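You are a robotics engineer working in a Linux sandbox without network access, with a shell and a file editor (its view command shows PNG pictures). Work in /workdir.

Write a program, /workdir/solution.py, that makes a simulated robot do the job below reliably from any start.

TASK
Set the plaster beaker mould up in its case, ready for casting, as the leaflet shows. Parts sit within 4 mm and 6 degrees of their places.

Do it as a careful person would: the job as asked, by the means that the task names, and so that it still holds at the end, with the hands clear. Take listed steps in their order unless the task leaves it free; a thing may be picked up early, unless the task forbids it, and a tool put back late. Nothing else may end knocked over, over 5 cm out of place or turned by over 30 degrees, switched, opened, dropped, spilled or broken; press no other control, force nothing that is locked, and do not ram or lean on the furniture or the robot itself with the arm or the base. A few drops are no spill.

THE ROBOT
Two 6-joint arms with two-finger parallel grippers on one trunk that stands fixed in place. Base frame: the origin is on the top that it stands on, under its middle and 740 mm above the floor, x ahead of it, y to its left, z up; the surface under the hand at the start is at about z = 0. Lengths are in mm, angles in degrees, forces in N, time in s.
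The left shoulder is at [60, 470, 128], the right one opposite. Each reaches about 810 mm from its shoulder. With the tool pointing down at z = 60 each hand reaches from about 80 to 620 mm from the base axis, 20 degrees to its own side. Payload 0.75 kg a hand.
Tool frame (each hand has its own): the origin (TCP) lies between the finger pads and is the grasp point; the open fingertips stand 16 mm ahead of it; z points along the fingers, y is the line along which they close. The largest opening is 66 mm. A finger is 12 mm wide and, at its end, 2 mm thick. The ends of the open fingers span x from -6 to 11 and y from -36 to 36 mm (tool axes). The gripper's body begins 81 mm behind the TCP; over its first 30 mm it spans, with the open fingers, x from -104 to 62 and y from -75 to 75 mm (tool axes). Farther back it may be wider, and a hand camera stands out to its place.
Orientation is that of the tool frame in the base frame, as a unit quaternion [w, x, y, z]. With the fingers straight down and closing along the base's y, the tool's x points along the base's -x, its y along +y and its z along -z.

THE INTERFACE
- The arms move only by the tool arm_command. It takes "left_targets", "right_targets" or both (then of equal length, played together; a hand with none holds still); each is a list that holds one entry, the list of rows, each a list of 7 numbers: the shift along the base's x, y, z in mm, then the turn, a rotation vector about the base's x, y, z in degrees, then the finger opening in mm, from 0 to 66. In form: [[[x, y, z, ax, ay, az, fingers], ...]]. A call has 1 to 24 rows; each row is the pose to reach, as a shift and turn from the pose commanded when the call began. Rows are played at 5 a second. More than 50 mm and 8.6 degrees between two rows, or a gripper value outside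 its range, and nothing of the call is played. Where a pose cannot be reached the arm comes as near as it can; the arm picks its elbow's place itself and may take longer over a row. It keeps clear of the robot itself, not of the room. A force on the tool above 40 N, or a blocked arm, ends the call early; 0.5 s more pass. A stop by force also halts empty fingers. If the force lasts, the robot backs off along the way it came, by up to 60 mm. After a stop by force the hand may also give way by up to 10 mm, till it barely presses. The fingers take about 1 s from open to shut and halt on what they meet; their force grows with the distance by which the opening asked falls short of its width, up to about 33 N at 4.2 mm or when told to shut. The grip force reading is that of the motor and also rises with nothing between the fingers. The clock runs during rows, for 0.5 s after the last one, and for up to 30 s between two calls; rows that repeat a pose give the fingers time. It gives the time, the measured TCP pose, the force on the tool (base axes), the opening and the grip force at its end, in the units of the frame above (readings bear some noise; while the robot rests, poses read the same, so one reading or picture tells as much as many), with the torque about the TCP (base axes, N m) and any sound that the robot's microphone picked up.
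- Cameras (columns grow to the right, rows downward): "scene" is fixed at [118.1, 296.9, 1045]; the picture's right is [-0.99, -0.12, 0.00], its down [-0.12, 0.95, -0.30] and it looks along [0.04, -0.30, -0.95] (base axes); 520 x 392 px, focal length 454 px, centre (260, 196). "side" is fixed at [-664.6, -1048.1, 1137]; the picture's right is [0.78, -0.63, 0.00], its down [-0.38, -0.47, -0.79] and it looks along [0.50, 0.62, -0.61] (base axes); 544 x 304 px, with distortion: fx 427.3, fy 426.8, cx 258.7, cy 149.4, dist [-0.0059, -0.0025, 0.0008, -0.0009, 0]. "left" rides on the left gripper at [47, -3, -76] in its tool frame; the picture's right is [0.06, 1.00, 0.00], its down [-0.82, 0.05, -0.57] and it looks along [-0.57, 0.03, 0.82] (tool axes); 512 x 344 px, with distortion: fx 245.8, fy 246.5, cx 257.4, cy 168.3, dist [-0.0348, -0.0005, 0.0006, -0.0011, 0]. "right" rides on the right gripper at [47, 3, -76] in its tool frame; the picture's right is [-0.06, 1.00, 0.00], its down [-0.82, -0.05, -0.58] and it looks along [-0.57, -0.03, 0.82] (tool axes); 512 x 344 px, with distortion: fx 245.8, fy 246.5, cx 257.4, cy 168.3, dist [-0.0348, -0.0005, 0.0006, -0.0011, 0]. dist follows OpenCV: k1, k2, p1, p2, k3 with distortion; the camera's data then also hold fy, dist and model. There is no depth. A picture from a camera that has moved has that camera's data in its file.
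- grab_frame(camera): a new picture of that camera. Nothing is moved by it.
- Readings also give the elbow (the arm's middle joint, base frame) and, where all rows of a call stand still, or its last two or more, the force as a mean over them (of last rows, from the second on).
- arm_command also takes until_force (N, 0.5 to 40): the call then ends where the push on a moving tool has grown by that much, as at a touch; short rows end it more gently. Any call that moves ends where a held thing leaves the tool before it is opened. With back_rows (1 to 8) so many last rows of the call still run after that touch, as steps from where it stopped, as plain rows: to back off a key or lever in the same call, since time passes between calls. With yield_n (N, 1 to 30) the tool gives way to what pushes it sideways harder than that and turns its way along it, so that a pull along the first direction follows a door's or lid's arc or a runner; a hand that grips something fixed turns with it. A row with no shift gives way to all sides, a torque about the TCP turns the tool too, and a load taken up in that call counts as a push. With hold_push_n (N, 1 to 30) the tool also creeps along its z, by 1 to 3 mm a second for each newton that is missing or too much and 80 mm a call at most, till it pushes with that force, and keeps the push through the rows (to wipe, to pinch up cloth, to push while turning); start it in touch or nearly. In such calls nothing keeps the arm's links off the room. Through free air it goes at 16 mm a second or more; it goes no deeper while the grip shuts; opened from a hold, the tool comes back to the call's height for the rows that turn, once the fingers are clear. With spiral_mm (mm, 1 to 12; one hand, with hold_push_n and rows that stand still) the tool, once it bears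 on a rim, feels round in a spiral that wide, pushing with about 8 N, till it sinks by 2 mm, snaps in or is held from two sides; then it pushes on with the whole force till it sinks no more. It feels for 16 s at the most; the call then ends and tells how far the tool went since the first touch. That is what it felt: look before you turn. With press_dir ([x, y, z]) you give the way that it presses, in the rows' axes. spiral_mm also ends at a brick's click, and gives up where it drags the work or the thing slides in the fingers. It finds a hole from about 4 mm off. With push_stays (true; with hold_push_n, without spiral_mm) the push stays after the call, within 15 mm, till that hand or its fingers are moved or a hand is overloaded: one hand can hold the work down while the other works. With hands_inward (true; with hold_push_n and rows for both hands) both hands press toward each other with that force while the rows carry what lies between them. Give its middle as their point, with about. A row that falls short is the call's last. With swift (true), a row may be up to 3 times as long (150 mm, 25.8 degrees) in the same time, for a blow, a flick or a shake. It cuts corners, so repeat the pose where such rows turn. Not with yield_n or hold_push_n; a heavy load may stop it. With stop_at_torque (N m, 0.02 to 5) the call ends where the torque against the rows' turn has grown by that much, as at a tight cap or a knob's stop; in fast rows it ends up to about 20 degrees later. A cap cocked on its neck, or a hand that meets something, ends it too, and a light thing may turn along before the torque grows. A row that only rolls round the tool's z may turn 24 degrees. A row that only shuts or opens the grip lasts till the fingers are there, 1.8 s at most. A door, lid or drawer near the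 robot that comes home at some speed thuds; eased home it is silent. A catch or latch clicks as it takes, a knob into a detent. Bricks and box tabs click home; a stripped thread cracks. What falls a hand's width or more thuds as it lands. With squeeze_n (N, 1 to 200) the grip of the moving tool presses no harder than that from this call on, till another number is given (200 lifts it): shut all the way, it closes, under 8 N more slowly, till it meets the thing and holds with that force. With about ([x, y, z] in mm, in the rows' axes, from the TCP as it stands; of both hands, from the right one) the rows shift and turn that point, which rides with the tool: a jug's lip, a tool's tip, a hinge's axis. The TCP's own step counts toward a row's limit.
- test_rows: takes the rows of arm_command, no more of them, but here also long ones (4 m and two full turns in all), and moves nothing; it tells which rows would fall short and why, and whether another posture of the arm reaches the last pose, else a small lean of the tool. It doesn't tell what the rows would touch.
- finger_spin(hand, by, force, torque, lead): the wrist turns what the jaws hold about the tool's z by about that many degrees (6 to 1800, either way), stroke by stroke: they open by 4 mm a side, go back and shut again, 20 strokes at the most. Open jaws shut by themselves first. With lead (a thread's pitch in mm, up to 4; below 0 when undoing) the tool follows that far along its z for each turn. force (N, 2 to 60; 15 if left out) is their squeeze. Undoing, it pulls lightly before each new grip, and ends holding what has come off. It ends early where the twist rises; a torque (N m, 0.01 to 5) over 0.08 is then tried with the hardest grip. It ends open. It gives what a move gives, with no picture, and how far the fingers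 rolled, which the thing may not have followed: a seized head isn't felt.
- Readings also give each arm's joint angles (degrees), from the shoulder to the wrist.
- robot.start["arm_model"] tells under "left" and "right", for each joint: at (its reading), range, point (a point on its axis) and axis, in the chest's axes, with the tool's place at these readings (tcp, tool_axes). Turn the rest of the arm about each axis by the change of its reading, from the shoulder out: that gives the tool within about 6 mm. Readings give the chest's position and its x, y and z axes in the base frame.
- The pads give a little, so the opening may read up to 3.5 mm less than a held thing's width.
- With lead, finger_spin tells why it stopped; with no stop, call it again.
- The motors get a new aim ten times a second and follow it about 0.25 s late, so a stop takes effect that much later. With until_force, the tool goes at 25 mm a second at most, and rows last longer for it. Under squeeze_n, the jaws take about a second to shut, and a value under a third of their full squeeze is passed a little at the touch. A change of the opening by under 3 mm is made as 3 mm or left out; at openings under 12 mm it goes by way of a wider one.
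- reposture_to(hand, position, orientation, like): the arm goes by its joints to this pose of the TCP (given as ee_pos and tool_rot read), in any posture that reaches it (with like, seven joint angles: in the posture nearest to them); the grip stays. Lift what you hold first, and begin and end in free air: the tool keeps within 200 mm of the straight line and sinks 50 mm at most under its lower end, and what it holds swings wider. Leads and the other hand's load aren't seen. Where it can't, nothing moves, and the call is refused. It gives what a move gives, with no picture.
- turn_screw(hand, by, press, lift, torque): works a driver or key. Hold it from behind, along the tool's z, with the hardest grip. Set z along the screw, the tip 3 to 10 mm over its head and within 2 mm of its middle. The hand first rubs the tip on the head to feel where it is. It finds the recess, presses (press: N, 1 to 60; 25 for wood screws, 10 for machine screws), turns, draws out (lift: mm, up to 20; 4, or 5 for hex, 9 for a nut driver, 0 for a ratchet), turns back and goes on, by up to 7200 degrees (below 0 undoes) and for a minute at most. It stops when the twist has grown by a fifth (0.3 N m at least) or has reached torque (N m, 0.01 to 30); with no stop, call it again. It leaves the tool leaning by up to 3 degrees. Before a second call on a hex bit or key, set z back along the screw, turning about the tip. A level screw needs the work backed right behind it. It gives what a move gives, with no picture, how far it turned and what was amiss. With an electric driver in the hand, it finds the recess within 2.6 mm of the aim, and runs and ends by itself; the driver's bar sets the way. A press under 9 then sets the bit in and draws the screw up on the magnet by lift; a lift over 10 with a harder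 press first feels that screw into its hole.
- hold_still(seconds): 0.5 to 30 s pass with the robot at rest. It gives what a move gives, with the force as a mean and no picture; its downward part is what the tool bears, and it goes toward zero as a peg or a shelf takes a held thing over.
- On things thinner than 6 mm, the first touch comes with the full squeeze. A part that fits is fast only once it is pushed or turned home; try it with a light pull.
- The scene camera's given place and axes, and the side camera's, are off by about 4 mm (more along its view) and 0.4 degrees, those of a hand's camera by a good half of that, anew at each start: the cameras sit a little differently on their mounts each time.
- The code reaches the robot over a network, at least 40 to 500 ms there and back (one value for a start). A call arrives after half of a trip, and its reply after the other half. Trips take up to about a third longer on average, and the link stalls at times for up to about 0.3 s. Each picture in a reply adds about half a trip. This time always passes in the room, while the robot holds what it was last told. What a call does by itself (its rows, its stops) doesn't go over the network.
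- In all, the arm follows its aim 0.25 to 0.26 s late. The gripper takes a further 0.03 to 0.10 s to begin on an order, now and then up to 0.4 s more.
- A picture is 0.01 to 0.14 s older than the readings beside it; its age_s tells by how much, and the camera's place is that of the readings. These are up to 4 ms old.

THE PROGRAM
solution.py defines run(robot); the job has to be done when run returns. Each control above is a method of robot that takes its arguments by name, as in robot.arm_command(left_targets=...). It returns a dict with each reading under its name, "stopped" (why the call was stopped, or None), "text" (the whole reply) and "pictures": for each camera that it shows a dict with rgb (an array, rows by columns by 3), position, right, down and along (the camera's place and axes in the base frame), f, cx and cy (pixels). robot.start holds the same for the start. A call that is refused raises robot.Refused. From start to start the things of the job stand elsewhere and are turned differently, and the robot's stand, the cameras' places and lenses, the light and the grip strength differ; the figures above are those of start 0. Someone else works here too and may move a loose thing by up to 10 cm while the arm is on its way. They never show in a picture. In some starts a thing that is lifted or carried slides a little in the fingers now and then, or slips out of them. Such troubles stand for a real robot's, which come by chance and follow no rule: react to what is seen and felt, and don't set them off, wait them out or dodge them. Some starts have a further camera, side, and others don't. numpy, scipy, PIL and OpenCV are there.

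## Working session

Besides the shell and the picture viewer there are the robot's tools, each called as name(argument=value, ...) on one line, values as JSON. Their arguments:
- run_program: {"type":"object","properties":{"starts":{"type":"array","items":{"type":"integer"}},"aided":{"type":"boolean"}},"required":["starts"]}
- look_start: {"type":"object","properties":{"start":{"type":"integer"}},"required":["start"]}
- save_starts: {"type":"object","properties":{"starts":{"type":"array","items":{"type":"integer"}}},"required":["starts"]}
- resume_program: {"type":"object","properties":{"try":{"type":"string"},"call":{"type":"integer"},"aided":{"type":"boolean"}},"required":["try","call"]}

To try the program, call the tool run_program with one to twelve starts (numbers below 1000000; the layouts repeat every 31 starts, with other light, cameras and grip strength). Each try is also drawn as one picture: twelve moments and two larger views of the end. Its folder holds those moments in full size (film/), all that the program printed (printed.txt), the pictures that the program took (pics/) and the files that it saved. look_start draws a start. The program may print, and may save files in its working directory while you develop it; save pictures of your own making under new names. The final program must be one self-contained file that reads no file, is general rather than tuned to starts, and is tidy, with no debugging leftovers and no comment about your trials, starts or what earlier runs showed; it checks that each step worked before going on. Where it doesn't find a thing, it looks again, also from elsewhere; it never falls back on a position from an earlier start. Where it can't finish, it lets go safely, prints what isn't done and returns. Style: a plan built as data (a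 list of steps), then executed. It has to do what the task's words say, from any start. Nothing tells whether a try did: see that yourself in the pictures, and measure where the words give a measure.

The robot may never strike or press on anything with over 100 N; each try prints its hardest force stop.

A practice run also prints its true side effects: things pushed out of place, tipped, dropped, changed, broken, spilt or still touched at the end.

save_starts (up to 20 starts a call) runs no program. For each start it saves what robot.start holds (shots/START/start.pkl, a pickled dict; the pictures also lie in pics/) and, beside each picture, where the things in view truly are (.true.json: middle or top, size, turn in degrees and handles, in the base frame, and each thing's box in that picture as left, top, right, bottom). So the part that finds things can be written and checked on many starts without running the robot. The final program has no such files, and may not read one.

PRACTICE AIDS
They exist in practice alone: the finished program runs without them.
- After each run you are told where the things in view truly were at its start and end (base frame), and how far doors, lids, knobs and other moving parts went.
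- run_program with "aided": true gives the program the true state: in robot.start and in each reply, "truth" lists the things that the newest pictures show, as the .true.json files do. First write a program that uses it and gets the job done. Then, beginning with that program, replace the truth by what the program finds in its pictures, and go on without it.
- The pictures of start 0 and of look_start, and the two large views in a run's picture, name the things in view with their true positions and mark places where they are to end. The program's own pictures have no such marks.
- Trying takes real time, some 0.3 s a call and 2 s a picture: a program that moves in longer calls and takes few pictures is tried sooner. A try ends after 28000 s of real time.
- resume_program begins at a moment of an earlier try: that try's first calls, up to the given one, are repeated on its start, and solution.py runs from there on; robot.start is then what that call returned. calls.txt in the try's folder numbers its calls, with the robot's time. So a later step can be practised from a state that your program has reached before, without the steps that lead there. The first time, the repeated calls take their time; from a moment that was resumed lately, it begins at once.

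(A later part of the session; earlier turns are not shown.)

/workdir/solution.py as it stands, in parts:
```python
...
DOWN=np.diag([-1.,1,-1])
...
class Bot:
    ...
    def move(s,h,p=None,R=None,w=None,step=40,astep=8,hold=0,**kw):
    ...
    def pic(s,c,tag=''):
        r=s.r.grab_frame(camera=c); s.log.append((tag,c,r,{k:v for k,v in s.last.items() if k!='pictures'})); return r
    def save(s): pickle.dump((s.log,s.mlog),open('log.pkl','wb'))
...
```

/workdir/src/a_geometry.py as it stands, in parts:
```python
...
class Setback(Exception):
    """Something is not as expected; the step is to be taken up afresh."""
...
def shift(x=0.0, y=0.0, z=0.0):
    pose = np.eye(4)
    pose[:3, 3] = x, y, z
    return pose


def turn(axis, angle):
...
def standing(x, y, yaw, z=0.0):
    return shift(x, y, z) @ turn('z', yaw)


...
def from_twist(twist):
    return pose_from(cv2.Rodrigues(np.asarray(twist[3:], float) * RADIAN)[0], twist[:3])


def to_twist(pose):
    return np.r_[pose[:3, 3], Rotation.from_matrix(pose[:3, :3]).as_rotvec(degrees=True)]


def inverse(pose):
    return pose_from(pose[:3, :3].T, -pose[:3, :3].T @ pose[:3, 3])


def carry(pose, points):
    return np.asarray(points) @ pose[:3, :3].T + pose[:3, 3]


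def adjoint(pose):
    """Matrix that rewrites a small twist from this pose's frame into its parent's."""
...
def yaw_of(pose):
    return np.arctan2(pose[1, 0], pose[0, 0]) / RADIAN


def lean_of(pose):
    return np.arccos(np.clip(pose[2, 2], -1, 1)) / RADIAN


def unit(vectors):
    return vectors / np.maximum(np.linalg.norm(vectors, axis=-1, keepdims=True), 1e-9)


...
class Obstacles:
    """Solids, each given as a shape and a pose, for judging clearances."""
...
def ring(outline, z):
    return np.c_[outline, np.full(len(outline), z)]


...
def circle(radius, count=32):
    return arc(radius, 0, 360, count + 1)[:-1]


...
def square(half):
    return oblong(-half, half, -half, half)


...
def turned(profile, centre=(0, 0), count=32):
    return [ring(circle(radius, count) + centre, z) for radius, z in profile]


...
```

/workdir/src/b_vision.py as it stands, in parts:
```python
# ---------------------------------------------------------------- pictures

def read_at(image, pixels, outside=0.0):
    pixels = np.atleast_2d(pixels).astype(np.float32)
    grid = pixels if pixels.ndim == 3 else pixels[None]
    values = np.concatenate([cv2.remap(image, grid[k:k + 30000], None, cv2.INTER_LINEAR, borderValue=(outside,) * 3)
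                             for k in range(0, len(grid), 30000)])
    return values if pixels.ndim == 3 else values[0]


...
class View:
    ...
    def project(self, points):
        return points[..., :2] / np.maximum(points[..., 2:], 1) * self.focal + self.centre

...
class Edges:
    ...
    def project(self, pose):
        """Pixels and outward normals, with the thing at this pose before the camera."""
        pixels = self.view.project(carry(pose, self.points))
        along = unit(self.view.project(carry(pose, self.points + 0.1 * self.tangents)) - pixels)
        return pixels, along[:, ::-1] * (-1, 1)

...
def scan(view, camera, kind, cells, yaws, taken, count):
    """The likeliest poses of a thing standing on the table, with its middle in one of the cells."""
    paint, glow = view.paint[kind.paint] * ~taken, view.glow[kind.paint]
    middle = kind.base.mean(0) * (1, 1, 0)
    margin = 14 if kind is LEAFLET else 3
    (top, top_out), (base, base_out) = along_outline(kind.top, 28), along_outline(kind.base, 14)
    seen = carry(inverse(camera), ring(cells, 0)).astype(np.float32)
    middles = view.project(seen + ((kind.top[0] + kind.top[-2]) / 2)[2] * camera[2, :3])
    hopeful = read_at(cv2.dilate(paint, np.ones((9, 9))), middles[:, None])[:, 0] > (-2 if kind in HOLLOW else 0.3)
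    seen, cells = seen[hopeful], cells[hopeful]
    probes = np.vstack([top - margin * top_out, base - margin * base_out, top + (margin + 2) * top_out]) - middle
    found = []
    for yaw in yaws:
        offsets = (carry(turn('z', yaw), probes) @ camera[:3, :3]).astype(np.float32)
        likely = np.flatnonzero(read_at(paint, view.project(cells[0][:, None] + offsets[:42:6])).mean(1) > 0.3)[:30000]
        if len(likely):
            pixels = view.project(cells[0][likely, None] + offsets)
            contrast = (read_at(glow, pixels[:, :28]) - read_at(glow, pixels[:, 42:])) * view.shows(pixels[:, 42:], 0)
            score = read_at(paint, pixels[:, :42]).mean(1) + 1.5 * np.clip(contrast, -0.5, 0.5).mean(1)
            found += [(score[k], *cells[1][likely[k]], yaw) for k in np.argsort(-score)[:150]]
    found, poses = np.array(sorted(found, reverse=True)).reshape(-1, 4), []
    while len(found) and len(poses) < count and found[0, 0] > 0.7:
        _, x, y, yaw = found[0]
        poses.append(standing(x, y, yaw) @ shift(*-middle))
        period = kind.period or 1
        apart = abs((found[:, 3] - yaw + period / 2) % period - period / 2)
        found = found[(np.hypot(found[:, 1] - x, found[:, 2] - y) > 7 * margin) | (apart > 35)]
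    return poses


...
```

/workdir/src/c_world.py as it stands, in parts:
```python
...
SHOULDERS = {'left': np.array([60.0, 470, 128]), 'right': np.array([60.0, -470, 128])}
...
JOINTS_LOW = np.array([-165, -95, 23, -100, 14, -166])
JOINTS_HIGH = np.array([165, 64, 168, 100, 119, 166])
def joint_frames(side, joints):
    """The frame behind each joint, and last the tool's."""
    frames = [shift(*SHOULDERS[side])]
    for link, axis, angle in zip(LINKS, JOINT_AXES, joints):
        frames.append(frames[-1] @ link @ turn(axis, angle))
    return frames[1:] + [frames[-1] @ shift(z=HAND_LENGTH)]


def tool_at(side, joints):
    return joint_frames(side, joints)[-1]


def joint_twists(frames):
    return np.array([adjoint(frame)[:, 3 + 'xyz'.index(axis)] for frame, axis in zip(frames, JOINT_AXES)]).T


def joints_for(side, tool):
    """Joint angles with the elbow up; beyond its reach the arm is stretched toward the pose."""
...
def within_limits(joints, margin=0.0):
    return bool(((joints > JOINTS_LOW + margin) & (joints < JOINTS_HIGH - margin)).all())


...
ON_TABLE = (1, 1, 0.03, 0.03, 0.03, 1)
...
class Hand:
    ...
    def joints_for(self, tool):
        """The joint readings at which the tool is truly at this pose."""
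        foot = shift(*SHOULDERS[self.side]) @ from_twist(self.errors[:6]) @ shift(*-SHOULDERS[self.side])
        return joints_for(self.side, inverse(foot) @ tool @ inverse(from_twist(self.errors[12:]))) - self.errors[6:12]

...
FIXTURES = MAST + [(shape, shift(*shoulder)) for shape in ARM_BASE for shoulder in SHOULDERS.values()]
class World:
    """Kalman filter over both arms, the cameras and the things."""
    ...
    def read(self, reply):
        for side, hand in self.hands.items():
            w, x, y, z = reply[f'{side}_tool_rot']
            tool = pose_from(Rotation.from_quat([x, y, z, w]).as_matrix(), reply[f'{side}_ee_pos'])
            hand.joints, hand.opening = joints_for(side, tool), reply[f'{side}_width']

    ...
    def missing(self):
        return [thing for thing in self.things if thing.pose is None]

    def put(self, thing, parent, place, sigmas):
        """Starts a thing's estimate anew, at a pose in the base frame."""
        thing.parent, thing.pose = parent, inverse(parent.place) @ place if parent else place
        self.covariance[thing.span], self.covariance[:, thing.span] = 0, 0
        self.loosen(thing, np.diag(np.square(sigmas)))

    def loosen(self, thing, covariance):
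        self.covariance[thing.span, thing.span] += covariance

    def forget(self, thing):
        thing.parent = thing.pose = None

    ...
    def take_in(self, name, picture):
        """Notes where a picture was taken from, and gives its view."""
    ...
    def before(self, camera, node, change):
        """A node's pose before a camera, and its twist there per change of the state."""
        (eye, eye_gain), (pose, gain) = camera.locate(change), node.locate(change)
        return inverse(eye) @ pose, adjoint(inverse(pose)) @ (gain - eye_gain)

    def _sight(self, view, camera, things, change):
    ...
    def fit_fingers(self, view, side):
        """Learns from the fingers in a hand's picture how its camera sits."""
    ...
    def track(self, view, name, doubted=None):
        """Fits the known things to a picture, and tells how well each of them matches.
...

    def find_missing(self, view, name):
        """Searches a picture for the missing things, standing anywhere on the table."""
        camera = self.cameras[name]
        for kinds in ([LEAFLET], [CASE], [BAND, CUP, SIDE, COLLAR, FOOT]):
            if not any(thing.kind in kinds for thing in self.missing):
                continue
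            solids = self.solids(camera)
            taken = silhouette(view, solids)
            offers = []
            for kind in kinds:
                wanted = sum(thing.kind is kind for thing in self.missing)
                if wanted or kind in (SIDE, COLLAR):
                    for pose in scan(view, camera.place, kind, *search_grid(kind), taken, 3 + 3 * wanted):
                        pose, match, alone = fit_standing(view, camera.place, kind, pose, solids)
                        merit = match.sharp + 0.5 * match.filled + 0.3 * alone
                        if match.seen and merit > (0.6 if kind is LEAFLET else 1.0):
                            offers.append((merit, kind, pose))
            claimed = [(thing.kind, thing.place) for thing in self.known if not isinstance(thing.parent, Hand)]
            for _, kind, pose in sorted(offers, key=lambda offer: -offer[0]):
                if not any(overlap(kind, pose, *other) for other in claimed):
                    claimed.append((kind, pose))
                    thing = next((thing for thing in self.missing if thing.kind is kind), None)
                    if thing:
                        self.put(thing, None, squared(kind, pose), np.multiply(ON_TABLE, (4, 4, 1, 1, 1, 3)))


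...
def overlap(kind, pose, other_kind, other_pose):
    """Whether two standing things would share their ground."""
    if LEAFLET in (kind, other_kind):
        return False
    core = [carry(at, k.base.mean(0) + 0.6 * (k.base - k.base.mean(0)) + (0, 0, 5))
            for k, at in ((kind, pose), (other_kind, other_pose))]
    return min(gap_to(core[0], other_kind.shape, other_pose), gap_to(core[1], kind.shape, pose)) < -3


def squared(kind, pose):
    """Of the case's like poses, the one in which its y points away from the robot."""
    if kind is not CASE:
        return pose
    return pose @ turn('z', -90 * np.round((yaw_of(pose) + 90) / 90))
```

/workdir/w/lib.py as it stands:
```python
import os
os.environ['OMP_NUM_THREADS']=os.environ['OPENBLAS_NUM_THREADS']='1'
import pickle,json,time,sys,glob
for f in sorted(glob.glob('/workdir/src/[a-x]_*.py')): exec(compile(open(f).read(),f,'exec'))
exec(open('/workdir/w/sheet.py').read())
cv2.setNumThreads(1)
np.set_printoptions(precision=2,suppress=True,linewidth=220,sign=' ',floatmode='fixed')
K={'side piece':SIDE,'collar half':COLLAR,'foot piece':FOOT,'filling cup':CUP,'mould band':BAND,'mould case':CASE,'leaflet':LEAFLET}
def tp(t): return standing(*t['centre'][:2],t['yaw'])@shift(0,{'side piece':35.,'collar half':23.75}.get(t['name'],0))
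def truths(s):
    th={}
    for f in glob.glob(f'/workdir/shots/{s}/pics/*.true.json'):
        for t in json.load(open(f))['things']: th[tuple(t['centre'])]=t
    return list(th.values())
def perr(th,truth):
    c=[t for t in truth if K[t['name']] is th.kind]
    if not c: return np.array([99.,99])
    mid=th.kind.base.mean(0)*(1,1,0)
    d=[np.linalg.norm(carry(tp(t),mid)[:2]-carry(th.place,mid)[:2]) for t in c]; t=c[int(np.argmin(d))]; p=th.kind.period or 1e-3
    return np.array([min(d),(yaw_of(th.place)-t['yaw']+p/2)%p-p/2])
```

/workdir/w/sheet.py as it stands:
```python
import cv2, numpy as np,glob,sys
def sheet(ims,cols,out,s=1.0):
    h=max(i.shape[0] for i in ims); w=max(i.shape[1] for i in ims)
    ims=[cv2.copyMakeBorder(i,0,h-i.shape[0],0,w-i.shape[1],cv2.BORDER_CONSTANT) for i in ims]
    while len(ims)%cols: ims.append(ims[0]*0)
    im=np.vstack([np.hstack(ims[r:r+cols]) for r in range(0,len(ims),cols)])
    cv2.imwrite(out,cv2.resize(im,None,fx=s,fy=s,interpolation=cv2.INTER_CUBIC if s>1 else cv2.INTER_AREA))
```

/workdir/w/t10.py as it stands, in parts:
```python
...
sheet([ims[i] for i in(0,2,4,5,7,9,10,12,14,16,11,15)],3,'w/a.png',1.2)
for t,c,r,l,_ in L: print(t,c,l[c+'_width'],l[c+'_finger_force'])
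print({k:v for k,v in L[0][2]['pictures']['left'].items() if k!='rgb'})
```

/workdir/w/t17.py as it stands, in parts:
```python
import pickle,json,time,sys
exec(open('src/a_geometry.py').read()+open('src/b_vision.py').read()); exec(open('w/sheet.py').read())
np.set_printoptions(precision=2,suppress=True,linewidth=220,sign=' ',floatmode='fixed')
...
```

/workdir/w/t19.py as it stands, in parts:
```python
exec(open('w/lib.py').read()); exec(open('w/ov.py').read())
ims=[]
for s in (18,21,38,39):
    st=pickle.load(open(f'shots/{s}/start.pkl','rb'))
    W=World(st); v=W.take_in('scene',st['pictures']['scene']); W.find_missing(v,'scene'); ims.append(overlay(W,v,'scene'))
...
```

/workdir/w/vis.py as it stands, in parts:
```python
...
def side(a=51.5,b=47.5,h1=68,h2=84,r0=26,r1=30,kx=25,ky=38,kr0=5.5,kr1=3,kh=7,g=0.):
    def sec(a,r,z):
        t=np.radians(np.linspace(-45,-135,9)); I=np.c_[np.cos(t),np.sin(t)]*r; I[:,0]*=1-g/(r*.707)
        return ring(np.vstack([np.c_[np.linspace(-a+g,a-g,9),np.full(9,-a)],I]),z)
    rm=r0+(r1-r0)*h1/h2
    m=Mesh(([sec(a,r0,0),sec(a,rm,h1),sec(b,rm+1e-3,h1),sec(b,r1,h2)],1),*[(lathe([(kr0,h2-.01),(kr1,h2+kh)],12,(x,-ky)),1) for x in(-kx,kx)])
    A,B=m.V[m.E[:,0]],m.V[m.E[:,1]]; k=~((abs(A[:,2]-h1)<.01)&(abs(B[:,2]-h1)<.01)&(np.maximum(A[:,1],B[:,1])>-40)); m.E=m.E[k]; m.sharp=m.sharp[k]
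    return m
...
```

```bash
cd /workdir && python - <<'E'
s=open('src/b_vision.py').read()
old=s[s.index("    seen = carry(inverse(camera), ring(cells, 0))"):s.index("    found, poses = np.array(sorted")]
new='''    probes = np.vstack([top - margin * top_out, base - margin * base_out, top + (margin + 2) * top_out]) - middle
    spots = carry(inverse(camera), ring(cells, 0)).astype(np.float32)[:, None]

    def pixels_at(chosen, points, yaw):
        return view.project(spots[chosen] + (carry(turn('z', yaw), points) @ camera[:3, :3]).astype(np.float32))

    hopeful = np.flatnonzero(read_at(paint, pixels_at(slice(None), probes[:42], yaws[0])).max(1) > 0.5)
    found = []
    for yaw in yaws if len(hopeful) else ():
        likely = hopeful[read_at(paint, pixels_at(hopeful, probes[:42:6], yaw)).mean(1) > 0.3]
        if len(likely):
            pixels = pixels_at(likely, probes, yaw)
            clear = read_at(free, pixels[:, :28]) * read_at(free, pixels[:, 42:])
            contrast = (read_at(glow, pixels[:, :28]) - read_at(glow, pixels[:, 42:])) * clear
            score = read_at(paint, pixels[:, :42]).mean(1) + 1.5 * np.clip(contrast, -0.5, 0.5).mean(1)
            found += [(score[k], *cells[likely[k]], yaw) for k in np.argsort(-score)[:150]]
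'''
s=s.replace(old,new)
s=s.replace("    paint, glow = view.paint[kind.paint] * ~taken, view.glow[kind.paint]\n","    free = np.float32(~taken)\n    paint, glow = view.paint[kind.paint] * free, view.glow[kind.paint]\n")
open('src/b_vision.py','w').write(s)
s=open('src/c_world.py').read()
s=s.replace("merit > (0.6 if kind is LEAFLET else 1.0)","merit > (0.6 if kind is LEAFLET else 1.22)")
s=s.replace('''    core = [carry(at, k.base.mean(0) + 0.6 * (k.base - k.base.mean(0)) + (0, 0, 5))
            for k, at in ((kind, pose), (other_kind, other_pose))]
    return min(gap_to(core[0], other_kind.shape, other_pose), gap_to(core[1], kind.shape, pose)) < -3
''','''    one, other = [(kind.shape, pose)], [(other_kind.shape, other_pose)]
    return min(Obstacles(one).gap(other), Obstacles(other).gap(one)) < -3
''')
s=s.replace("taken, 3 + 3 * wanted)","taken, 6 + 2 * wanted)")
open('src/c_world.py','w').write(s)
E
cat > src/d_motion.py <<'E'
# ---------------------------------------------------------------- moving an arm

class Arm:
    """Brings an arm's joints to rest at wanted readings.

    Friction leaves each joint behind its command, by an amount that depends on the way it
    last turned. The commands lead by that lag, and the lag is learnt from every free move.
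    """

    def __init__(self, robot, world, side):
        self.robot, self.world, self.side, self.hand = robot, world, side, world.hands[side]
        self.learnt = np.zeros((2, 6))
        self.command, self.opening = self.hand.joints, self.hand.opening
        self.load = None

    def lags(self, joints):
        """Reading less command, for joints that rise (first row) and for joints that fall."""
        frames = joint_frames(self.side, joints)
        elbow, wrist = ((inverse(frames[0]) @ frames[k])[0, 3] for k in (2, 3))
        sag = (0.75 * elbow + 1.25 * wrist) / 102 - 6
        return self.learnt + [[-0.12, 0.12 + 0.08 * sag, -0.12, -0.07, -0.16, -0.12],
                              [0.11, 2.15 + 0.25 * sag, 0.85, 0.12, 0.25, 0.18]]

    def anchor(self):
        """Gives the arm a known command, the one that holds it where it is."""
        self.command = np.clip(self.hand.joints - self.lags(self.hand.joints).mean(0), JOINTS_LOW, JOINTS_HIGH)
        tool = tool_at(self.side, self.command)
        x, y, z, w = Rotation.from_matrix(tool[:3, :3]).as_quat().tolist()
        self.world.read(self.robot.reposture_to(hand=self.side, position=tool[:3, 3].tolist(),
                                                orientation=[w, x, y, z]))

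    def _step(self, start, end):
        start, end = tool_at(self.side, start), tool_at(self.side, end)
        return np.r_[end[:3, 3] - start[:3, 3], to_twist(end @ inverse(start))[3:]]

    def play(self, commands, **options):
        """Plays joint commands, one a row, with more rows where a step would be too long."""
        rows = [self.command]
        for command in commands:
            step = self._step(rows[-1], command)
            count = 1 + int(max(np.linalg.norm(step[:3]) / 42, np.linalg.norm(step[3:]) / 7.4))
            rows += list(np.linspace(rows[-1], command, count + 1)[1:])
        for first in range(1, len(rows), 24):
            batch = rows[first:first + 24]
            targets = [[*self._step(self.command, row).tolist(), float(self.opening)] for row in batch]
            reply = self.robot.arm_command(**{f'{self.side}_targets': [targets]}, **options)
            self.world.read(reply)
            self.command = batch[-1]
            if reply['stopped'] or 'out of reach' in reply['text']:
                self.anchor()
                raise Setback(f'the {self.side} arm was stopped: {reply["stopped"] or "out of reach"}')

    def follow(self, path, learn=True):
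        """Goes through a list of joint readings; joints that have no way to go keep their command."""
        commands, at, command = [], self.hand.joints, self.command
        way = travelled = np.zeros(6)
        for joints in path:
            heading = np.where(abs(joints - at) > 0.015, np.sign(joints - at), 0)
            rising, falling = self.lags(joints)
            lag = np.where(heading > 0, rising, falling)
            if not commands:
                command = np.where(heading, 0.15 * command + 0.85 * (at - lag), command)
                commands.append(command)
            command = np.where(heading, joints - lag, command)
            travelled = np.where(heading * way < 0, 0, travelled) + abs(heading * (joints - at))
            way, at = np.where(heading, heading, way), np.where(heading, joints, at)
            commands.append(command)
        self.play(commands + [command, command])
        if learn:
            missed = np.clip(self.hand.joints - at, -1, 1) * (travelled > 0.2)
            self.learnt += missed * np.where([way > 0, way < 0], 0.85, 0.25)

    def swing(self, stops):
        """Goes by its joints from stop to stop, slowing at each."""
        path, at = [], self.hand.joints
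        for stop in stops:
            length = max(np.linalg.norm(self._step(at, stop)[:3]) / 22, abs(stop - at).max() / 4.2)
            path += [at + (stop - at) * share for share in eased(length)]
            at = stop
        self.follow(path)

    def slide(self, tools, pace=12, learn=True):
        """Takes the tool in straight lines through some true poses, by about this many mm a row."""
        path, at = [], self.hand.place
        for tool in tools:
            twist = to_twist(inverse(at) @ tool)
            length = max(np.linalg.norm(twist[:3]) / pace, np.linalg.norm(twist[3:]) / 3)
            path += [self.hand.joints_for(at @ from_twist(twist * share)) for share in eased(length)]
            at = tool
        if not all(within_limits(joints, 0.5) for joints in path):
            raise Setback(f'the {self.side} arm cannot reach that far')
        self.follow(path, learn)

    def miss(self, tool, point):
        """The shift of a point given in the tool's frame, and the turn, that are lacking to a pose."""
        at = self.hand.place
        return np.r_[carry(tool, point) - carry(at, point), to_twist(tool @ inverse(at))[3:]]

    def trim(self, tool, point):
        """Brings a point of the tool over its place at a pose, by the joints that have little friction."""
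        fine = [0, 3, 4, 5]
        weights = 1 / np.array([0.15, 0.15, 5, 0.7, 0.7, 0.2])
        for _ in range(3):
            miss = self.miss(tool, point)
            if np.hypot(*miss[:2]) < 0.25 and abs(miss[5]) < 0.25:
                break
            gain = adjoint(shift(*-carry(self.hand.place, point))) @ joint_twists(self.hand.frames(self.hand.joints))
            joints = self.hand.joints.copy()
            joints[fine] += np.linalg.lstsq(gain[:, fine] * weights[:, None], miss * weights, rcond=None)[0]
            self.follow([joints])

    def set_fingers(self, opening, **options):
        self.opening = min(opening, 66)
        self.play([self.command] * 5, **options)


def eased(length):
    """Shares of a way that start and end slowly, a few more than its length in rows."""
    if length < 1e-3:
        return []
    return (1 - np.cos(np.linspace(0, np.pi, 2 + int(length + min(length, 2))))[1:]) / 2


E
cat > src/e_planning.py <<'E'
# ---------------------------------------------------------------- choosing grips and ways

@dataclass(frozen=True, eq=False)
class Handling:
    """How a kind of part is held and set in."""
    grips: list          # x, y and z of the fingertips on the part, and the turn of the hand
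    width: float         # of the part between the fingers
    squeeze: float
    way_in: list         # shifts from its seat: where it hovers, ..., where it is about to enter


def round_grips(height):
    return [(0, 0, height, yaw) for yaw in range(0, 360, 30)]


HANDLING = {
    FOOT: Handling(round_grips(11), 50.4, 200, [(0, 0, 60), (0, 0, 14)]),
    SIDE: Handling([(0, -41, 55, yaw) for yaw in (0, 180)], 21.4, 200, [(0, -20, 62), (0, -2, 53), (0, -0.6, 40)]),
    COLLAR: Handling([(0, -34, 7, yaw) for yaw in (0, 180)], 27.3, 200, [(0, -12, 42), (0, -1, 26), (0, -0.2, 12)]),
    BAND: Handling([(x, 0, 13, yaw) for x in (-70, 70) for yaw in (0, 180)], 13, 200, [(0, 0, 70), (0, 0, 49)]),
    CUP: Handling(round_grips(28), 54, 12, [(0, 0, 42), (0, 0, 19)]),
}
ONTO_TABLE = [(0, 0, 45), (0, 0, 12)]
TILTS = (0, 8, -8, 16, -16, 24, -24, 32, -32)
PARKED = {side: joints_for(side, shift(250, y, 300) @ DOWN) for side, y in (('left', 500), ('right', -500))}


@dataclass(frozen=True, eq=False)
class Transfer:
    """One arm's taking of a part to a seat, which is given in the frame of its bed or of the base."""
    arm: Arm
    part: Thing
    grip: np.ndarray     # the tool's pose in the part's frame
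    bed: Thing
    seat: np.ndarray
    way_in: list

    def goal(self, offset=(0, 0, 0)):
        return (self.bed.place @ self.seat if self.bed else self.seat) @ shift(*offset)


def grips_for(kind):
    """The tool's poses on a kind of part, each with a cost for its tilt."""
    return [(standing(x, y, yaw, z) @ DOWN @ turn('y', tilt) @ inverse(FINGER_TIP), (tilt / 16) ** 2)
            for tilt in TILTS for x, y, z, yaw in HANDLING[kind].grips]


def above(kind, grip, height):
    """The grip raised till the fingertips are this high over the part."""
    return shift(z=kind.shape.high[2] + height - (grip @ FINGER_TIP)[2, 3]) @ grip


def like_turns(kind):
    return [turn('z', yaw) for yaw in range(0, 360, kind.period or 30)]


def strain(hand, tools):
    """A cost that grows as the joints near their limits at these poses; infinite beyond them."""
    cost = 0.0
    for tool in tools:
        joints = hand.joints_for(tool)
        room = np.minimum(joints - JOINTS_LOW, JOINTS_HIGH - joints)
        if room.min() < 3.5:
            return np.inf
        cost = max(cost, (np.maximum(1 - room / (10, 10, 25, 10, 10, 12), 0) ** 2).sum() * 4)
    return cost


def gaze(point, yaw, tilt, distance=170):
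    """A pose of the tool from which its camera has a point in the free half of its picture."""
    return shift(*point) @ turn('z', yaw) @ DOWN @ turn('y', tilt) @ shift(40, 0, -distance)


def raised(side, joints, height, radius):
    """The posture with the wrist drawn up to a height over the shoulder and in to a radius."""
    frames = joint_frames(side, joints)
    wrist = frames[3][:3, 3] - SHOULDERS[side]
    height = max(height, wrist[2])
    radius = min(radius, np.hypot(*wrist[:2]), np.sqrt(max(585 ** 2 - height ** 2, 0)))
    tool = shift(*(np.r_[unit(wrist[:2]) * radius, height] - wrist)) @ frames[-1]
    return np.clip(joints_for(side, tool), JOINTS_LOW + 4, JOINTS_HIGH - 4)


class Planner:
    def __init__(self, world, arms):
        self.world, self.arms = world, arms

    def obstacles(self, arm, without=(), table=False):
        things = [thing for thing in self.world.known if thing not in without and thing.parent is not arm.hand]
        others = [solid for other in self.arms if other is not arm for solid in other.hand.solids()]
        own_base = SHOULDERS[arm.side]
        fixtures = [solid for solid in FIXTURES if not np.array_equal(solid[1][:3, 3], own_base)]
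        return Obstacles([(thing.kind.shape, thing.place) for thing in things] + others + fixtures + [TABLE] * table)

    @staticmethod
    def body(arm, joints, opening=None):
        """The hand with its forearm and its load."""
        solids = arm.hand.solids(joints, opening)[:-len(UPPER_ARM)]
        if arm.load:
            solids.append((arm.load.kind.shape, arm.hand.frames(joints)[-1] @ arm.load.pose))
        return solids

    def route(self, arm, goal):
        """Stops in joint space that lead to a posture, clear of everything."""
        obstacles, start = self.obstacles(arm, table=True), arm.hand.joints
        ends = [(arm.hand.frames(joints)[-1][:3, 3], obstacles.gap(self.body(arm, joints))) for joints in (start, goal)]

        def spare(joints):
            at = arm.hand.frames(joints)[-1][:3, 3]
            needed = min([30] + [gap - 3 + 0.2 * np.linalg.norm(at - end) for end, gap in ends])
            return obstacles.gap(self.body(arm, joints)) - needed

        best = (-12, None)
        for radius, height in itertools.product((600, 380), (0, 200, 250, 300, 350, 400)):
            stops = [start] + [raised(arm.side, joints, height, radius) for joints in (start, goal)] + [goal]
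            worst = np.inf
            for joints in (joints for a, b in zip(stops, stops[1:])
                           for joints in np.linspace(a, b, 2 + int(abs(b - a).max() / 3))):
                worst = min(worst, spare(joints))
                if worst <= best[0]:
                    break
            else:
                best = (worst, stops[1:])
            if best[0] >= 0:
                break
        if best[1] is None:
            raise Setback(f'the {arm.side} arm has no clear way')
        return best[1]

    def viewpoints(self, arm, point, distance=170):
        """Postures from which a hand sees a point, the easiest first, each with the turn of the hand."""
        obstacles, found = self.obstacles(arm, table=True), []
        for tilt, yaw in itertools.product((0, -15, 15, -30, 30), range(0, 360, 30)):
            tool = gaze(point, yaw, tilt, distance)
            cost = strain(arm.hand, [tool]) + (tilt / 20) ** 2
            if cost < np.inf and tool[2, 3] > 145:
                joints = arm.hand.joints_for(tool)
                if obstacles.gap(self.body(arm, joints)) > 40:
                    found.append((cost, yaw, joints))
        return sorted(found, key=lambda option: option[0])

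    def _crowding(self, transfer, source):
        """A cost for how near the hand comes to other things where it takes the part and leaves it."""
        arm, part, grip = transfer.arm, transfer.part, transfer.grip
        mould = [thing for thing in self.world.known if self.world.case in (thing, thing.parent)]
        opening = min(HANDLING[part.kind].width + 20, 66)
        gaps = []
        for without, tools in (([part], [source @ grip, source @ above(part.kind, grip, 30)]),
                               ([part] + mould * bool(transfer.bed), [transfer.goal() @ grip])):
            obstacles = self.obstacles(arm, without)
            gaps += [obstacles.gap(self.body(arm, arm.hand.joints_for(tool), opening)) for tool in tools]
        return np.inf if min(gaps) < 2.5 else 12 * max(1 - min(gaps) / 22, 0) ** 2

    def _cheapest(self, sources, bed, seat, way_in, arms):
        """The best transfer to a seat of one of some parts, each given with its pose, and its cost."""
        options = []
        for arm, (part, source) in itertools.product(arms, sources):
            for grip, cost in grips_for(part.kind):
                high = above(part.kind, grip, 30)
                cost += strain(arm.hand, [source @ grip, source @ high])
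                for like in like_turns(part.kind) if cost < np.inf else ():
                    transfer = Transfer(arm, part, grip, bed, seat @ like, way_in)
                    tools = [transfer.goal(way_in[0]) @ grip, transfer.goal() @ grip, transfer.goal() @ high]
                    options.append((cost + strain(arm.hand, tools), transfer, source))
        best = np.inf, None
        for cost, transfer, source in sorted(options, key=lambda option: option[0]):
            if cost >= best[0]:
                break
            best = min(best, (cost + self._crowding(transfer, source), transfer), key=lambda option: option[0])
        return best

    def free_spots(self, part):
        """Poses on the table, well clear of everything, those in the middle of both arms' reach first."""
        others = [(thing.kind.shape, thing.place) for thing in self.world.known if thing is not part]
        obstacles, middle = Obstacles(others + FIXTURES), part.kind.base.mean(0) * (1, 1, 0)
        cells = sorted(itertools.product(range(80, 440, 30), range(-330, 331, 30)),
                       key=lambda cell: np.hypot(cell[0] - 60, abs(cell[1]) + 470))
        for (x, y), yaw in itertools.product(cells, range(0, part.kind.period or 1, 45)):
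            pose = standing(x, y, yaw) @ shift(*-middle)
            if obstacles.gap([(part.kind.shape, pose)]) > 28:
                yield pose

    def transfer(self, parts, seat):
        """The next transfer toward a seat in the case: straight there, or to where the other arm takes over."""
        case, way_in = self.world.case, HANDLING[parts[0].kind].way_in
        sources = [(part, part.place) for part in parts]
        cost, transfer = self._cheapest(sources, case, seat, way_in, self.arms)
        for spot in itertools.islice(self.free_spots(parts[0]), 60):
            if cost < 7:
                break
            onward = 4 + self._cheapest([(parts[0], spot)], case, seat, way_in, self.arms)[0]
            if onward < cost:
                first, relay = self._cheapest(sources, None, spot, ONTO_TABLE, self.arms)
                if first + onward < cost:
                    cost, transfer = first + onward, relay
        if transfer is None:
            raise Setback(f'no arm can take a {parts[0].kind.name} to its place')
        return transfer


E
cat > src/f_job.py <<'E'
# ---------------------------------------------------------------- the job

@dataclass(frozen=True, eq=False)
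class Step:
    what: str
    kind: Kind
    seat: np.ndarray     # in the frame of the case, whose y points away from the robot


COLLAR_LEVEL = FLOOR + SIDE_HEIGHT
PLAN = [
    Step('the foot piece into the recess', FOOT, standing(0, 0, 0, FLOOR - PEG_HEIGHT)),
    Step('the near side piece into the case', SIDE, standing(0, 0, 0, FLOOR)),
    Step('the right side piece into the case', SIDE, standing(0, 0, 90, FLOOR)),
    Step('the far side piece into the case', SIDE, standing(0, 0, 180, FLOOR)),
    Step('the left side piece into the case', SIDE, standing(0, 0, 270, FLOOR)),
    Step('the near collar half onto the keys', COLLAR, standing(0, 0, 0, COLLAR_LEVEL)),
    Step('the far collar half onto the keys', COLLAR, standing(0, 0, 180, COLLAR_LEVEL)),
    Step('the band onto the shoulders', BAND, standing(0, 0, 0, FLOOR + SHOULDER_HEIGHT)),
    Step('the filling cup into the collar', CUP, standing(0, 0, 0, COLLAR_LEVEL + COLLAR_HEIGHT - SPIGOT_HEIGHT)),
]
ATTEMPTS = 6
SEARCH_POINTS = [(130, 0), (130, -220), (130, 220), (330, -250), (330, 250), (400, 0), (0, -230), (0, 230)]


class Job:
    def __init__(self, robot):
        self.robot, self.world = robot, World(robot.start)
        self.arms = [Arm(robot, self.world, side) for side in SHOULDERS]
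        self.planner = Planner(self.world, self.arms)
        self.calibrated = False

    # ---- seeing

    def snap(self, name):
        return self.world.take_in(name, self.robot.grab_frame(camera=name)['pictures'][name])

    def inspect(self, name):
        """Takes a picture, drops from the world what is no longer there, and looks for what is missing."""
        world, view = self.world, self.snap(name)
        for thing, match in world.track(view, name).items():
            if match.bad and thing.parent is None and thing is not world.case:
                world.forget(thing)
        if world.missing:
            world.find_missing(view, name)
            world.track(view, name)

    def survey(self):
        """Finds everything: from above, and what is hidden there with the hands' cameras."""
        self.inspect('scene')
        for x, y in SEARCH_POINTS:
            if not self.world.missing:
                break
            arm = self.arms[0 if y > 0 else 1]
            for _, _, joints in self.planner.viewpoints(arm, (x, y, 30), 200)[:1]:
                self.travel(arm, joints)
                self.inspect(arm.side)
                self.park(arm)
        if self.world.missing:
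            raise Setback('not found: ' + ', '.join(thing.kind.name for thing in self.world.missing))

    def calibrate(self):
        """Each hand looks at the case from several sides, which shows the errors of its arm."""
        for arm in self.arms:
            used = []
            for _, yaw, joints in self.planner.viewpoints(arm, carry(self.world.case.place, (0, 0, RIM))):
                if len(used) < 4 and all(abs((yaw - other + 180) % 360 - 180) >= 60 for other, _ in used):
                    used.append((yaw, joints))
            for _, joints in sorted(used, key=lambda view: view[1][5]):
                self.travel(arm, joints)
                self.inspect(arm.side)
            self.park(arm)
        self.calibrated = True

    def check_loose(self, arm, part):
        """Looks whether a part still stands where it is thought to."""
        self.world.loosen(part, np.diag(np.square(ON_TABLE)))
        if not self.world.track(self.snap(arm.side), arm.side, part)[part].good:
            self.world.forget(part)
            raise Setback(f'the {part.kind.name} is not where it was')

    def check_held(self, arm, grip):
        """Looks how the part sits in the fingers now."""
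        world, part = self.world, arm.load
        if abs(arm.hand.opening - HANDLING[part.kind].width) < 6:
            view, lever = self.snap(arm.side), adjoint(grip)
            for scale in (1, 4):
                world.loosen(part, lever @ np.diag(np.square([1, 0.3, 1, 0.7, 2, 0.7])) @ lever.T * scale ** 2)
                matches = world.track(view, arm.side, part)
                if matches[part].good:
                    return matches
        raise Setback(f'the {part.kind.name} is not in the fingers as it should be')

    # ---- moving

    def travel(self, arm, joints):
        arm.swing(self.planner.route(arm, joints))

    def park(self, arm):
        self.travel(arm, PARKED[arm.side])

    def pick(self, transfer):
        arm, part, grip = transfer.arm, transfer.part, transfer.grip
        handling, tip = HANDLING[part.kind], FINGER_TIP[:3, 3]
        arm.opening = min(handling.width + 20, 66)
        self.travel(arm, arm.hand.joints_for(part.place @ above(part.kind, grip, 30)))
        self.check_loose(arm, part)
        arm.slide([part.place @ above(part.kind, grip, 8)])
        self.check_loose(arm, part)
        arm.trim(part.place @ above(part.kind, grip, 8), tip)
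        arm.slide([part.place @ grip], pace=8)
        if abs(arm.miss(part.place @ grip, tip)[2]) > 6:
            raise Setback(f'the fingers do not get round the {part.kind.name}')
        if abs(arm.miss(part.place @ grip, tip)[2]) > 1.5:
            arm.slide([part.place @ grip])
        arm.trim(part.place @ grip, tip)
        arm.set_fingers(0, squeeze_n=handling.squeeze)
        arm.play([arm.command] * 4)
        self.world.put(part, arm.hand, part.place, np.zeros(6))
        arm.load = part
        arm.slide([shift(z=25) @ arm.hand.place])
        self.check_held(arm, grip)

    def place(self, transfer):
        arm, part = transfer.arm, transfer.part
        handling = HANDLING[part.kind]

        def tool(offset):
            return transfer.goal(offset) @ inverse(part.pose)

        self.travel(arm, arm.hand.joints_for(tool(transfer.way_in[0])))
        self.check_held(arm, transfer.grip)
        entry = transfer.way_in[-1]
        arm.slide([tool(offset) for offset in transfer.way_in[1:]])
        self.check_held(arm, transfer.grip)
        lead = carry(part.pose, part.kind.base.mean(0) * (1, 1, 0))
        arm.trim(tool(entry), lead)
        for height in (entry[2] - 12, -2):
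            arm.slide([shift(z=arm.miss(tool((0, 0, height)), lead)[2]) @ arm.hand.place], pace=5, learn=False)
            self.check_held(arm, transfer.grip)
        self.release(transfer)

    def release(self, transfer):
        arm, part, world = transfer.arm, transfer.part, self.world
        arm.set_fingers(HANDLING[part.kind].width + 12)
        arm.load = None
        world.put(part, transfer.bed, transfer.goal(), (1.5, 1.5, 1, 0.7, 0.7, 1.5) if transfer.bed else ON_TABLE)
        arm.slide([shift(z=arm.miss(part.place @ above(part.kind, transfer.grip, 30), np.zeros(3))[2]) @ arm.hand.place])
        world.track(self.snap(arm.side), arm.side, part)

    def carry_out(self, step):
        while True:
            self.survey()
            if not self.calibrated:
                self.calibrate()
            parts = [thing for thing in self.world.known if thing.kind is step.kind and thing.parent is None]
            transfer = self.planner.transfer(parts, step.seat)
            self.pick(transfer)
            self.place(transfer)
            self.park(transfer.arm)
            if transfer.bed:
                return

    def begin(self):
        for arm in self.arms:
            self.world.fit_fingers(self.world.take_in(arm.side, self.robot.start['pictures'][arm.side]), arm.side)
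            arm.anchor()
            arm.swing([raised(arm.side, arm.hand.joints, 350, 420), PARKED[arm.side]])


def run(robot):
    job = Job(robot)
    job.begin()
    for step in PLAN:
        job.carry_out(step)
E
cat > w/dev.py <<'E'

# ================= development hooks (not part of the final program)
import pickle, time, traceback
np.set_printoptions(precision=1, suppress=True, linewidth=220, sign=' ', floatmode='fixed')
_K={'side piece':SIDE,'collar half':COLLAR,'foot piece':FOOT,'filling cup':CUP,'mould band':BAND,'mould case':CASE,'leaflet':LEAFLET}
_D=dict(n=0,truth=None,time=0,calls=0,rec=[],job=None)
_log=open('log.txt','w')
def _L(*a): print('%3d %4.0f'%(_D['calls'],_D['time']),*a,file=_log,flush=True)
class _Robot:
    def __init__(s,r): s.r=r; s.start=r.start; s.Refused=r.Refused
    def __getattr__(s,n):
        def f(**kw):
            try: r=getattr(s.r,n)(**kw)
            except Exception as e: _L('REFUSED',n,str(e)[:300]); raise
            _D['calls']+=1; _D['time']=r.get('time',_D['time']); _D['rec'].append((n,kw,r))
            if n=='grab_frame': _D['truth']=r.get('truth'); _D['rgb']=r['pictures'][kw['camera']]['rgb']
            else:
                _D['last']=r
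                if r.get('stopped') or 'reach' in r['text'] or 'sound' in r['text'].lower() or 'heard' in r['text'].lower(): _L('REPLY',n,r.get('stopped'),[l for l in r['text'].split('\n') if not l.startswith(('left_','right_','chest','time'))])
            return r
        return f
def _truthlist():
    t=_D['truth']
    if not t: return []
    if isinstance(t,dict): t=t.get('things',[x for v in t.values() if isinstance(v,list) for x in v])
    return [x for x in t if x.get('name') in _K]
def _mid(k): return (k.shape.low+k.shape.high)/2
def _err(W,th):
    """estimate minus truth, relative to the case when seen, in the thing's frame"""
    T=_truthlist(); c=[t for t in T if _K[t['name']] is th.kind]
    if not c: return None
    cs=[t for t in T if t['name']=='mould case']
    if cs: _D['case']=cs[0]
    fix=np.eye(4); cs=_D.get('case')
    if cs and W.case.pose is not None:
        y=yaw_of(W.case.place); fix=standing(*cs['centre'][:2],y+(cs['yaw']-y+45)%90-45)@inverse(W.case.place)
    P=fix@th.place; m=carry(P,_mid(th.kind)); t=min(c,key=lambda t:np.linalg.norm(m-t['centre'])); p=th.kind.period or 1e-3
    return np.r_[(m-t['centre'])@P[:3,:3],(yaw_of(P)-t['yaw']+p/2)%p-p/2]
def _overlay(W,view,name,s=2):
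    cam=W.cameras[name]; im=cv2.resize(np.ascontiguousarray(view.rgb[:,:,::-1]).astype(np.uint8),None,fx=s,fy=s,interpolation=cv2.INTER_CUBIC)
    none=np.zeros(len(W.covariance))
    for th,e in W._sight(view,cam,W.known,none).items():
        px,_=e.project(W.before(cam,th,none)[0])
        for p,o in zip(px,e.outer): cv2.circle(im,tuple(int(round(v*16)) for v in (p+.5)*s-.5),14,(0,0,255) if o else (255,0,255),-1,cv2.LINE_AA,4)
    return im
_track=World.track
def _t(W,view,name,doubted=None):
    t0=time.process_time(); pre=None if doubted is None else doubted.place
    m=_track(W,view,name,doubted); _D['n']+=1; dt=time.process_time()-t0
    s=' '.join('%s%d:%d/%.0f/%.0f%s'%(t.kind.name[:2],W.things.index(t),x.samples,x.sharp*100,x.filled*100,'' if x.good else '!' if x.bad else '?') for t,x in m.items() if x.seen and (t is doubted or t is W.case or not x.good))
    if doubted is not None:
        mid=shift(*_mid(doubted.kind)); s+=' | chg %s'%to_twist(inverse(pre@mid)@doubted.place@mid); e=_err(W,doubted)
        if e is not None: s+=' err %s'%e
    _L('  pic%d %s %.1fs'%(_D['n'],name,dt),s)
    im=_overlay(W,view,name); cv2.putText(im,'%d %s'%(_D['n'],name),(8,26),0,.9,(0,255,255),2); cv2.imwrite('ov%03d.jpg'%_D['n'],im,[1,88])
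    return m
World.track=_t
def _wrap(cls,name,after=None,before=None):
    f=getattr(cls,name)
    def g(s,*a,**k):
        if before: before(s,*a,**k)
        t0=time.process_time(); r=f(s,*a,**k); _D['dt']=time.process_time()-t0
        if after: after(s,r,*a,**k)
        return r
    setattr(cls,name,g)
_wrap(World,'find_missing',lambda W,r,*a:_L('  find %.1fs missing'%_D['dt'],[t.kind.name for t in W.missing]))
_wrap(Job,'carry_out',before=lambda J,st:_L('STEP',st.what))
_wrap(Job,'calibrate',lambda J,r:[_L('  errors',a.side,a.hand.errors[:12]) for a in J.arms])
_wrap(Planner,'transfer',lambda P,t,*a:_L(' transfer %.1fs'%_D['dt'],t.arm.side,t.part.kind.name,P.world.things.index(t.part),'at',t.part.middle,'tilt %.0f'%(180-lean_of(t.grip)),'to','case' if t.bed else t.seat[:2,3]))
def _slid(A,r,tools,*a,**k):
    l=_D['last']; _L('  slide miss',A.miss(tools[-1],FINGER_TIP[:3,3]),'F',np.array(l[A.side+'_force']),'w %.1f'%A.hand.opening)
_wrap(Arm,'slide',_slid)
_wrap(Arm,'trim',lambda A,r,tool,p:_L('  trim  miss',A.miss(tool,p)))
_wrap(Arm,'set_fingers',lambda A,r,o,**k:_L('  fingers',o,'->',A.hand.opening,_D['last'][A.side+'_finger_force']))
def _rel(J,r,t):
    if t.bed: _L(' RELEASED off',to_twist(inverse(t.seat@shift(*_mid(t.part.kind)))@t.part.pose@shift(*_mid(t.part.kind))),'lean %.1f'%lean_of(t.part.pose))
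_wrap(Job,'release',_rel)
_init=Setback.__init__
def _sb(s,*a): Exception.__init__(s,*a); _L('SETBACK',*a)
Setback.__init__=_sb
_run=run
def run(robot):
    try: _run(_Robot(robot))
    except Exception: _L(traceback.format_exc()); print('CRASH',traceback.format_exc()[-300:])
    _L('END'); pickle.dump((robot.start,_D['rec']),open('rec.pkl','wb'))
E
cat > mk.sh <<'E'
#!/bin/sh
cd /workdir; if [ "$1" = final ]; then cat src/[a-x]_*.py > solution.py; else cat src/[a-x]_*.py w/dev.py > solution.py; fi; python -c "import ast;ast.parse(open('solution.py').read())"; wc -l solution.py
E
chmod +x mk.sh; ./mk.sh; cat > w/t20.py <<'E'
exec(open('w/lib.py').read())
for s in map(int,sys.argv[1:]):
    st=pickle.load(open(f'shots/{s}/start.pkl','rb')); truth=truths(s)
    W=World(st); 
    for t in truth:
        th=next(x for x in W.missing if x.kind is K[t['name']]); W.put(th,None,squared(th.kind,tp(t)),ON_TABLE)
    if W.case.pose is None: continue
    arms=[Arm(None,W,sd) for sd in SHOULDERS]; P=Planner(W,arms)
    for a in arms: a.hand.joints=PARKED[a.side]
    out=[]
    for step in PLAN:
        for k in range(4):
            parts=[t for t in W.known if t.kind is step.kind and t.parent is None]
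            if not parts: out.append('-'); break
            t0=time.time()
            try: tr=P.transfer(parts,step.seat)
            except Setback as e: out.append('FAIL'); W.put(parts[0],W.case,W.case.place@step.seat,ON_TABLE); break
            t1=time.time(); a=tr.arm; p=tr.part; note=''
            try:
                a.hand.opening=min(66,HANDLING[p.kind].width+20)
                P.route(a,a.hand.joints_for(p.place@above(p.kind,tr.grip,30))); a.hand.joints=a.hand.joints_for(p.place@tr.grip); W.put(p,a.hand,p.place,ON_TABLE); a.load=p
                a.hand.opening=HANDLING[p.kind].width; a.hand.joints=a.hand.joints_for(shift(z=25)@a.hand.place); P.route(a,a.hand.joints_for(tr.goal(tr.way_in[0])@tr.grip))
                a.load=None; W.put(p,tr.bed,tr.goal(),ON_TABLE); a.hand.joints=a.hand.joints_for(p.place@above(p.kind,tr.grip,30)); P.route(a,PARKED[a.side])
            except Setback as e: note='NOWAY'; a.load=None; W.put(p,tr.bed,tr.goal(),ON_TABLE)
            a.hand.joints=PARKED[a.side]
            out.append('%s%.0f%s(%.0f,%.0f)%s'%(a.side[0],180-lean_of(tr.grip),'' if tr.bed else '>',t1-t0,time.time()-t1,note))
            if tr.bed: break
    print(s,' '.join(out),flush=True)
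E
(python w/t20.py 0 1 2 3 4 5 > w/o0.txt 2>&1 &  python w/t20.py 6 7 8 9 10 12 > w/o1.txt 2>&1; wait); cat w/o0.txt w/o1.txt; cat shots/0/pics/*scene*.true.json | head -c 700
```

```text
1501 solution.py
0 r0(1,2) l0(0,2) l16(0,5) l8(0,4) l16(0,4) r0(0,1) r0(0,1) r0(0,2) r0(0,1)
1 l8(1,1) l8(0,0) r32(0,2) l16(0,1) l0(0,1) r0(0,0) r0(0,2) r0(0,1) r0(0,0)
2 l0(0,1) l0(0,1) r8(0,2) l8(0,3) l0(0,3) r0(0,1) r0(0,0) r0(0,1) r0(1,1)
3 r8(6,1) r8(0,1) r32(0,2) l32(0,3) l16(0,0) r0(0,0) r8(0,0) r0(0,1) r0(0,1)
4 l8(0,1) l8(0,3) l0>(0,1) r0(0,2) l24(0,1) l8(0,4) r0(0,1) r0(0,2) r0(0,2) r16(1,1)
5 l0(1,1) l0(0,1) l16(0,5) l8(0,2) l0(0,1) r8(0,0) r8(0,1) r0(0,1) r16(0,1)
6 r0(2,1) l24(0,3) l0>(0,2) r0(0,3) l32(0,8) l24(0,1) r0(0,1) r0(0,3) r0(0,2) r8(4,1)
7 l8(0,1) l16(0,1) l0>(0,2) r0(0,1) l24(0,3) l8(0,3) r0(0,1) r0(0,1) r0(0,1) r16(2,1)
8 l0(1,1) l0(0,3) l0(0,7) l0(0,2) l0(0,1) r8(0,1) r24(0,2) r0(0,3) r16(0,0)
9 l8(0,0) l0(0,1) l8(0,1) l0(0,2) l0(0,1) r8(0,1) r24(0,1) r0(0,1) r0(0,0)
10 r0(0,0) l8(0,0) r8(0,1) l16(0,2) l0(0,1) r0(0,1) r8(0,0) r0(0,1) l24(1,1)
12 l16(0,1) l16(0,1) r32(0,1) l32(0,3) l32(0,2) r0(0,1) r0(0,0) r0(0,1) r0(1,0)
{"time_s": 0.0, "things": [{"name": "foot piece", "centre": [48.0, -136.0, 13.0], "size": [50.0, 50.0, 26.0], "yaw": -174.0, "tilt": 0, "foot_top_z": [0.0, 26.0], "box": [302, 143, 324, 164]}, {"name": "side piece", "centre": [272.0, 303.0, 46.0], "size": [103.0, 33.0, 91.0], "yaw": -177.0, "tilt": 0, "foot_top_z": [0.0, 91.0], "box": [162, 319, 212, 338]}, {"name": "side piece", "centre": [363.0, 199.0, 46.0], "size": [103.0, 33.0, 91.0], "yaw": 104.0, "tilt": 0, "foot_top_z": [0.0, 91.0], "box": [145, 249, 168, 299]}, {"name": "side piece", "centre": [415.0, -14.0, 46.0], "size": [103.0, 33.0, 91.0], "yaw": -23.0, "tilt": 0, "foot_top_z": [0.0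, 91.0]}, {"name": "side piece", "centre": [171
```

run_program(starts=[2], aided=true)

```text
start 2: the program ran to its end; ended at 699 s after 330 calls; force stops 0; side effects: none; picture: runs/011_start2/film.png
truly, at the start (base frame, mm): foot piece middle [292.0, 260.0, 13.0], turned 106.0 degrees; side piece middle [443.0, -63.0, 46.0], turned -112.0 degrees; side piece middle [167.0, 156.0, 46.0], turned 30.0 degrees; side piece middle [-5.0, 146.0, 46.0], turned 127.0 degrees; side piece middle [315.0, 121.0, 46.0], turned -4.0 degrees; collar half middle [92.0, -129.0, 12.0], turned -3.0 degrees; collar half middle [212.0, -343.0, 12.0], turned 28.0 degrees; mould band middle [347.0, -358.0, 16.0], turned -89.0 degrees; filling cup middle [368.0, -195.0, 25.0], turned 85.0 degrees; mould case middle [283.0, -17.0, 31.0], turned -96.0 degrees; leaflet middle [615.0, -12.0, 133.0], turned -93.0 degrees
truly, at the end (base frame, mm): foot piece middle [283.0, -17.0, 33.0], turned 10.0 degrees; side piece middle [279.0, -51.0, 74.0], turned -5.0 degrees; side piece middle [318.0, -19.0, 74.0], turned 84.0 degrees; side piece middle [248.0, -13.0, 74.0], turned -95.0 degrees; side piece middle [286.0, 19.0, 74.0], turned 174.0 degrees; collar half middle [260.0, -14.0, 125.0], turned -95.0 degrees; collar half middle [307.0, -18.0, 125.0], turned 85.0 degrees; mould band middle [284.0, -16.0, 110.0], turned -95.0 degrees; filling cup middle [283.0, -17.0, 148.0], turned -77.0 degrees
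```

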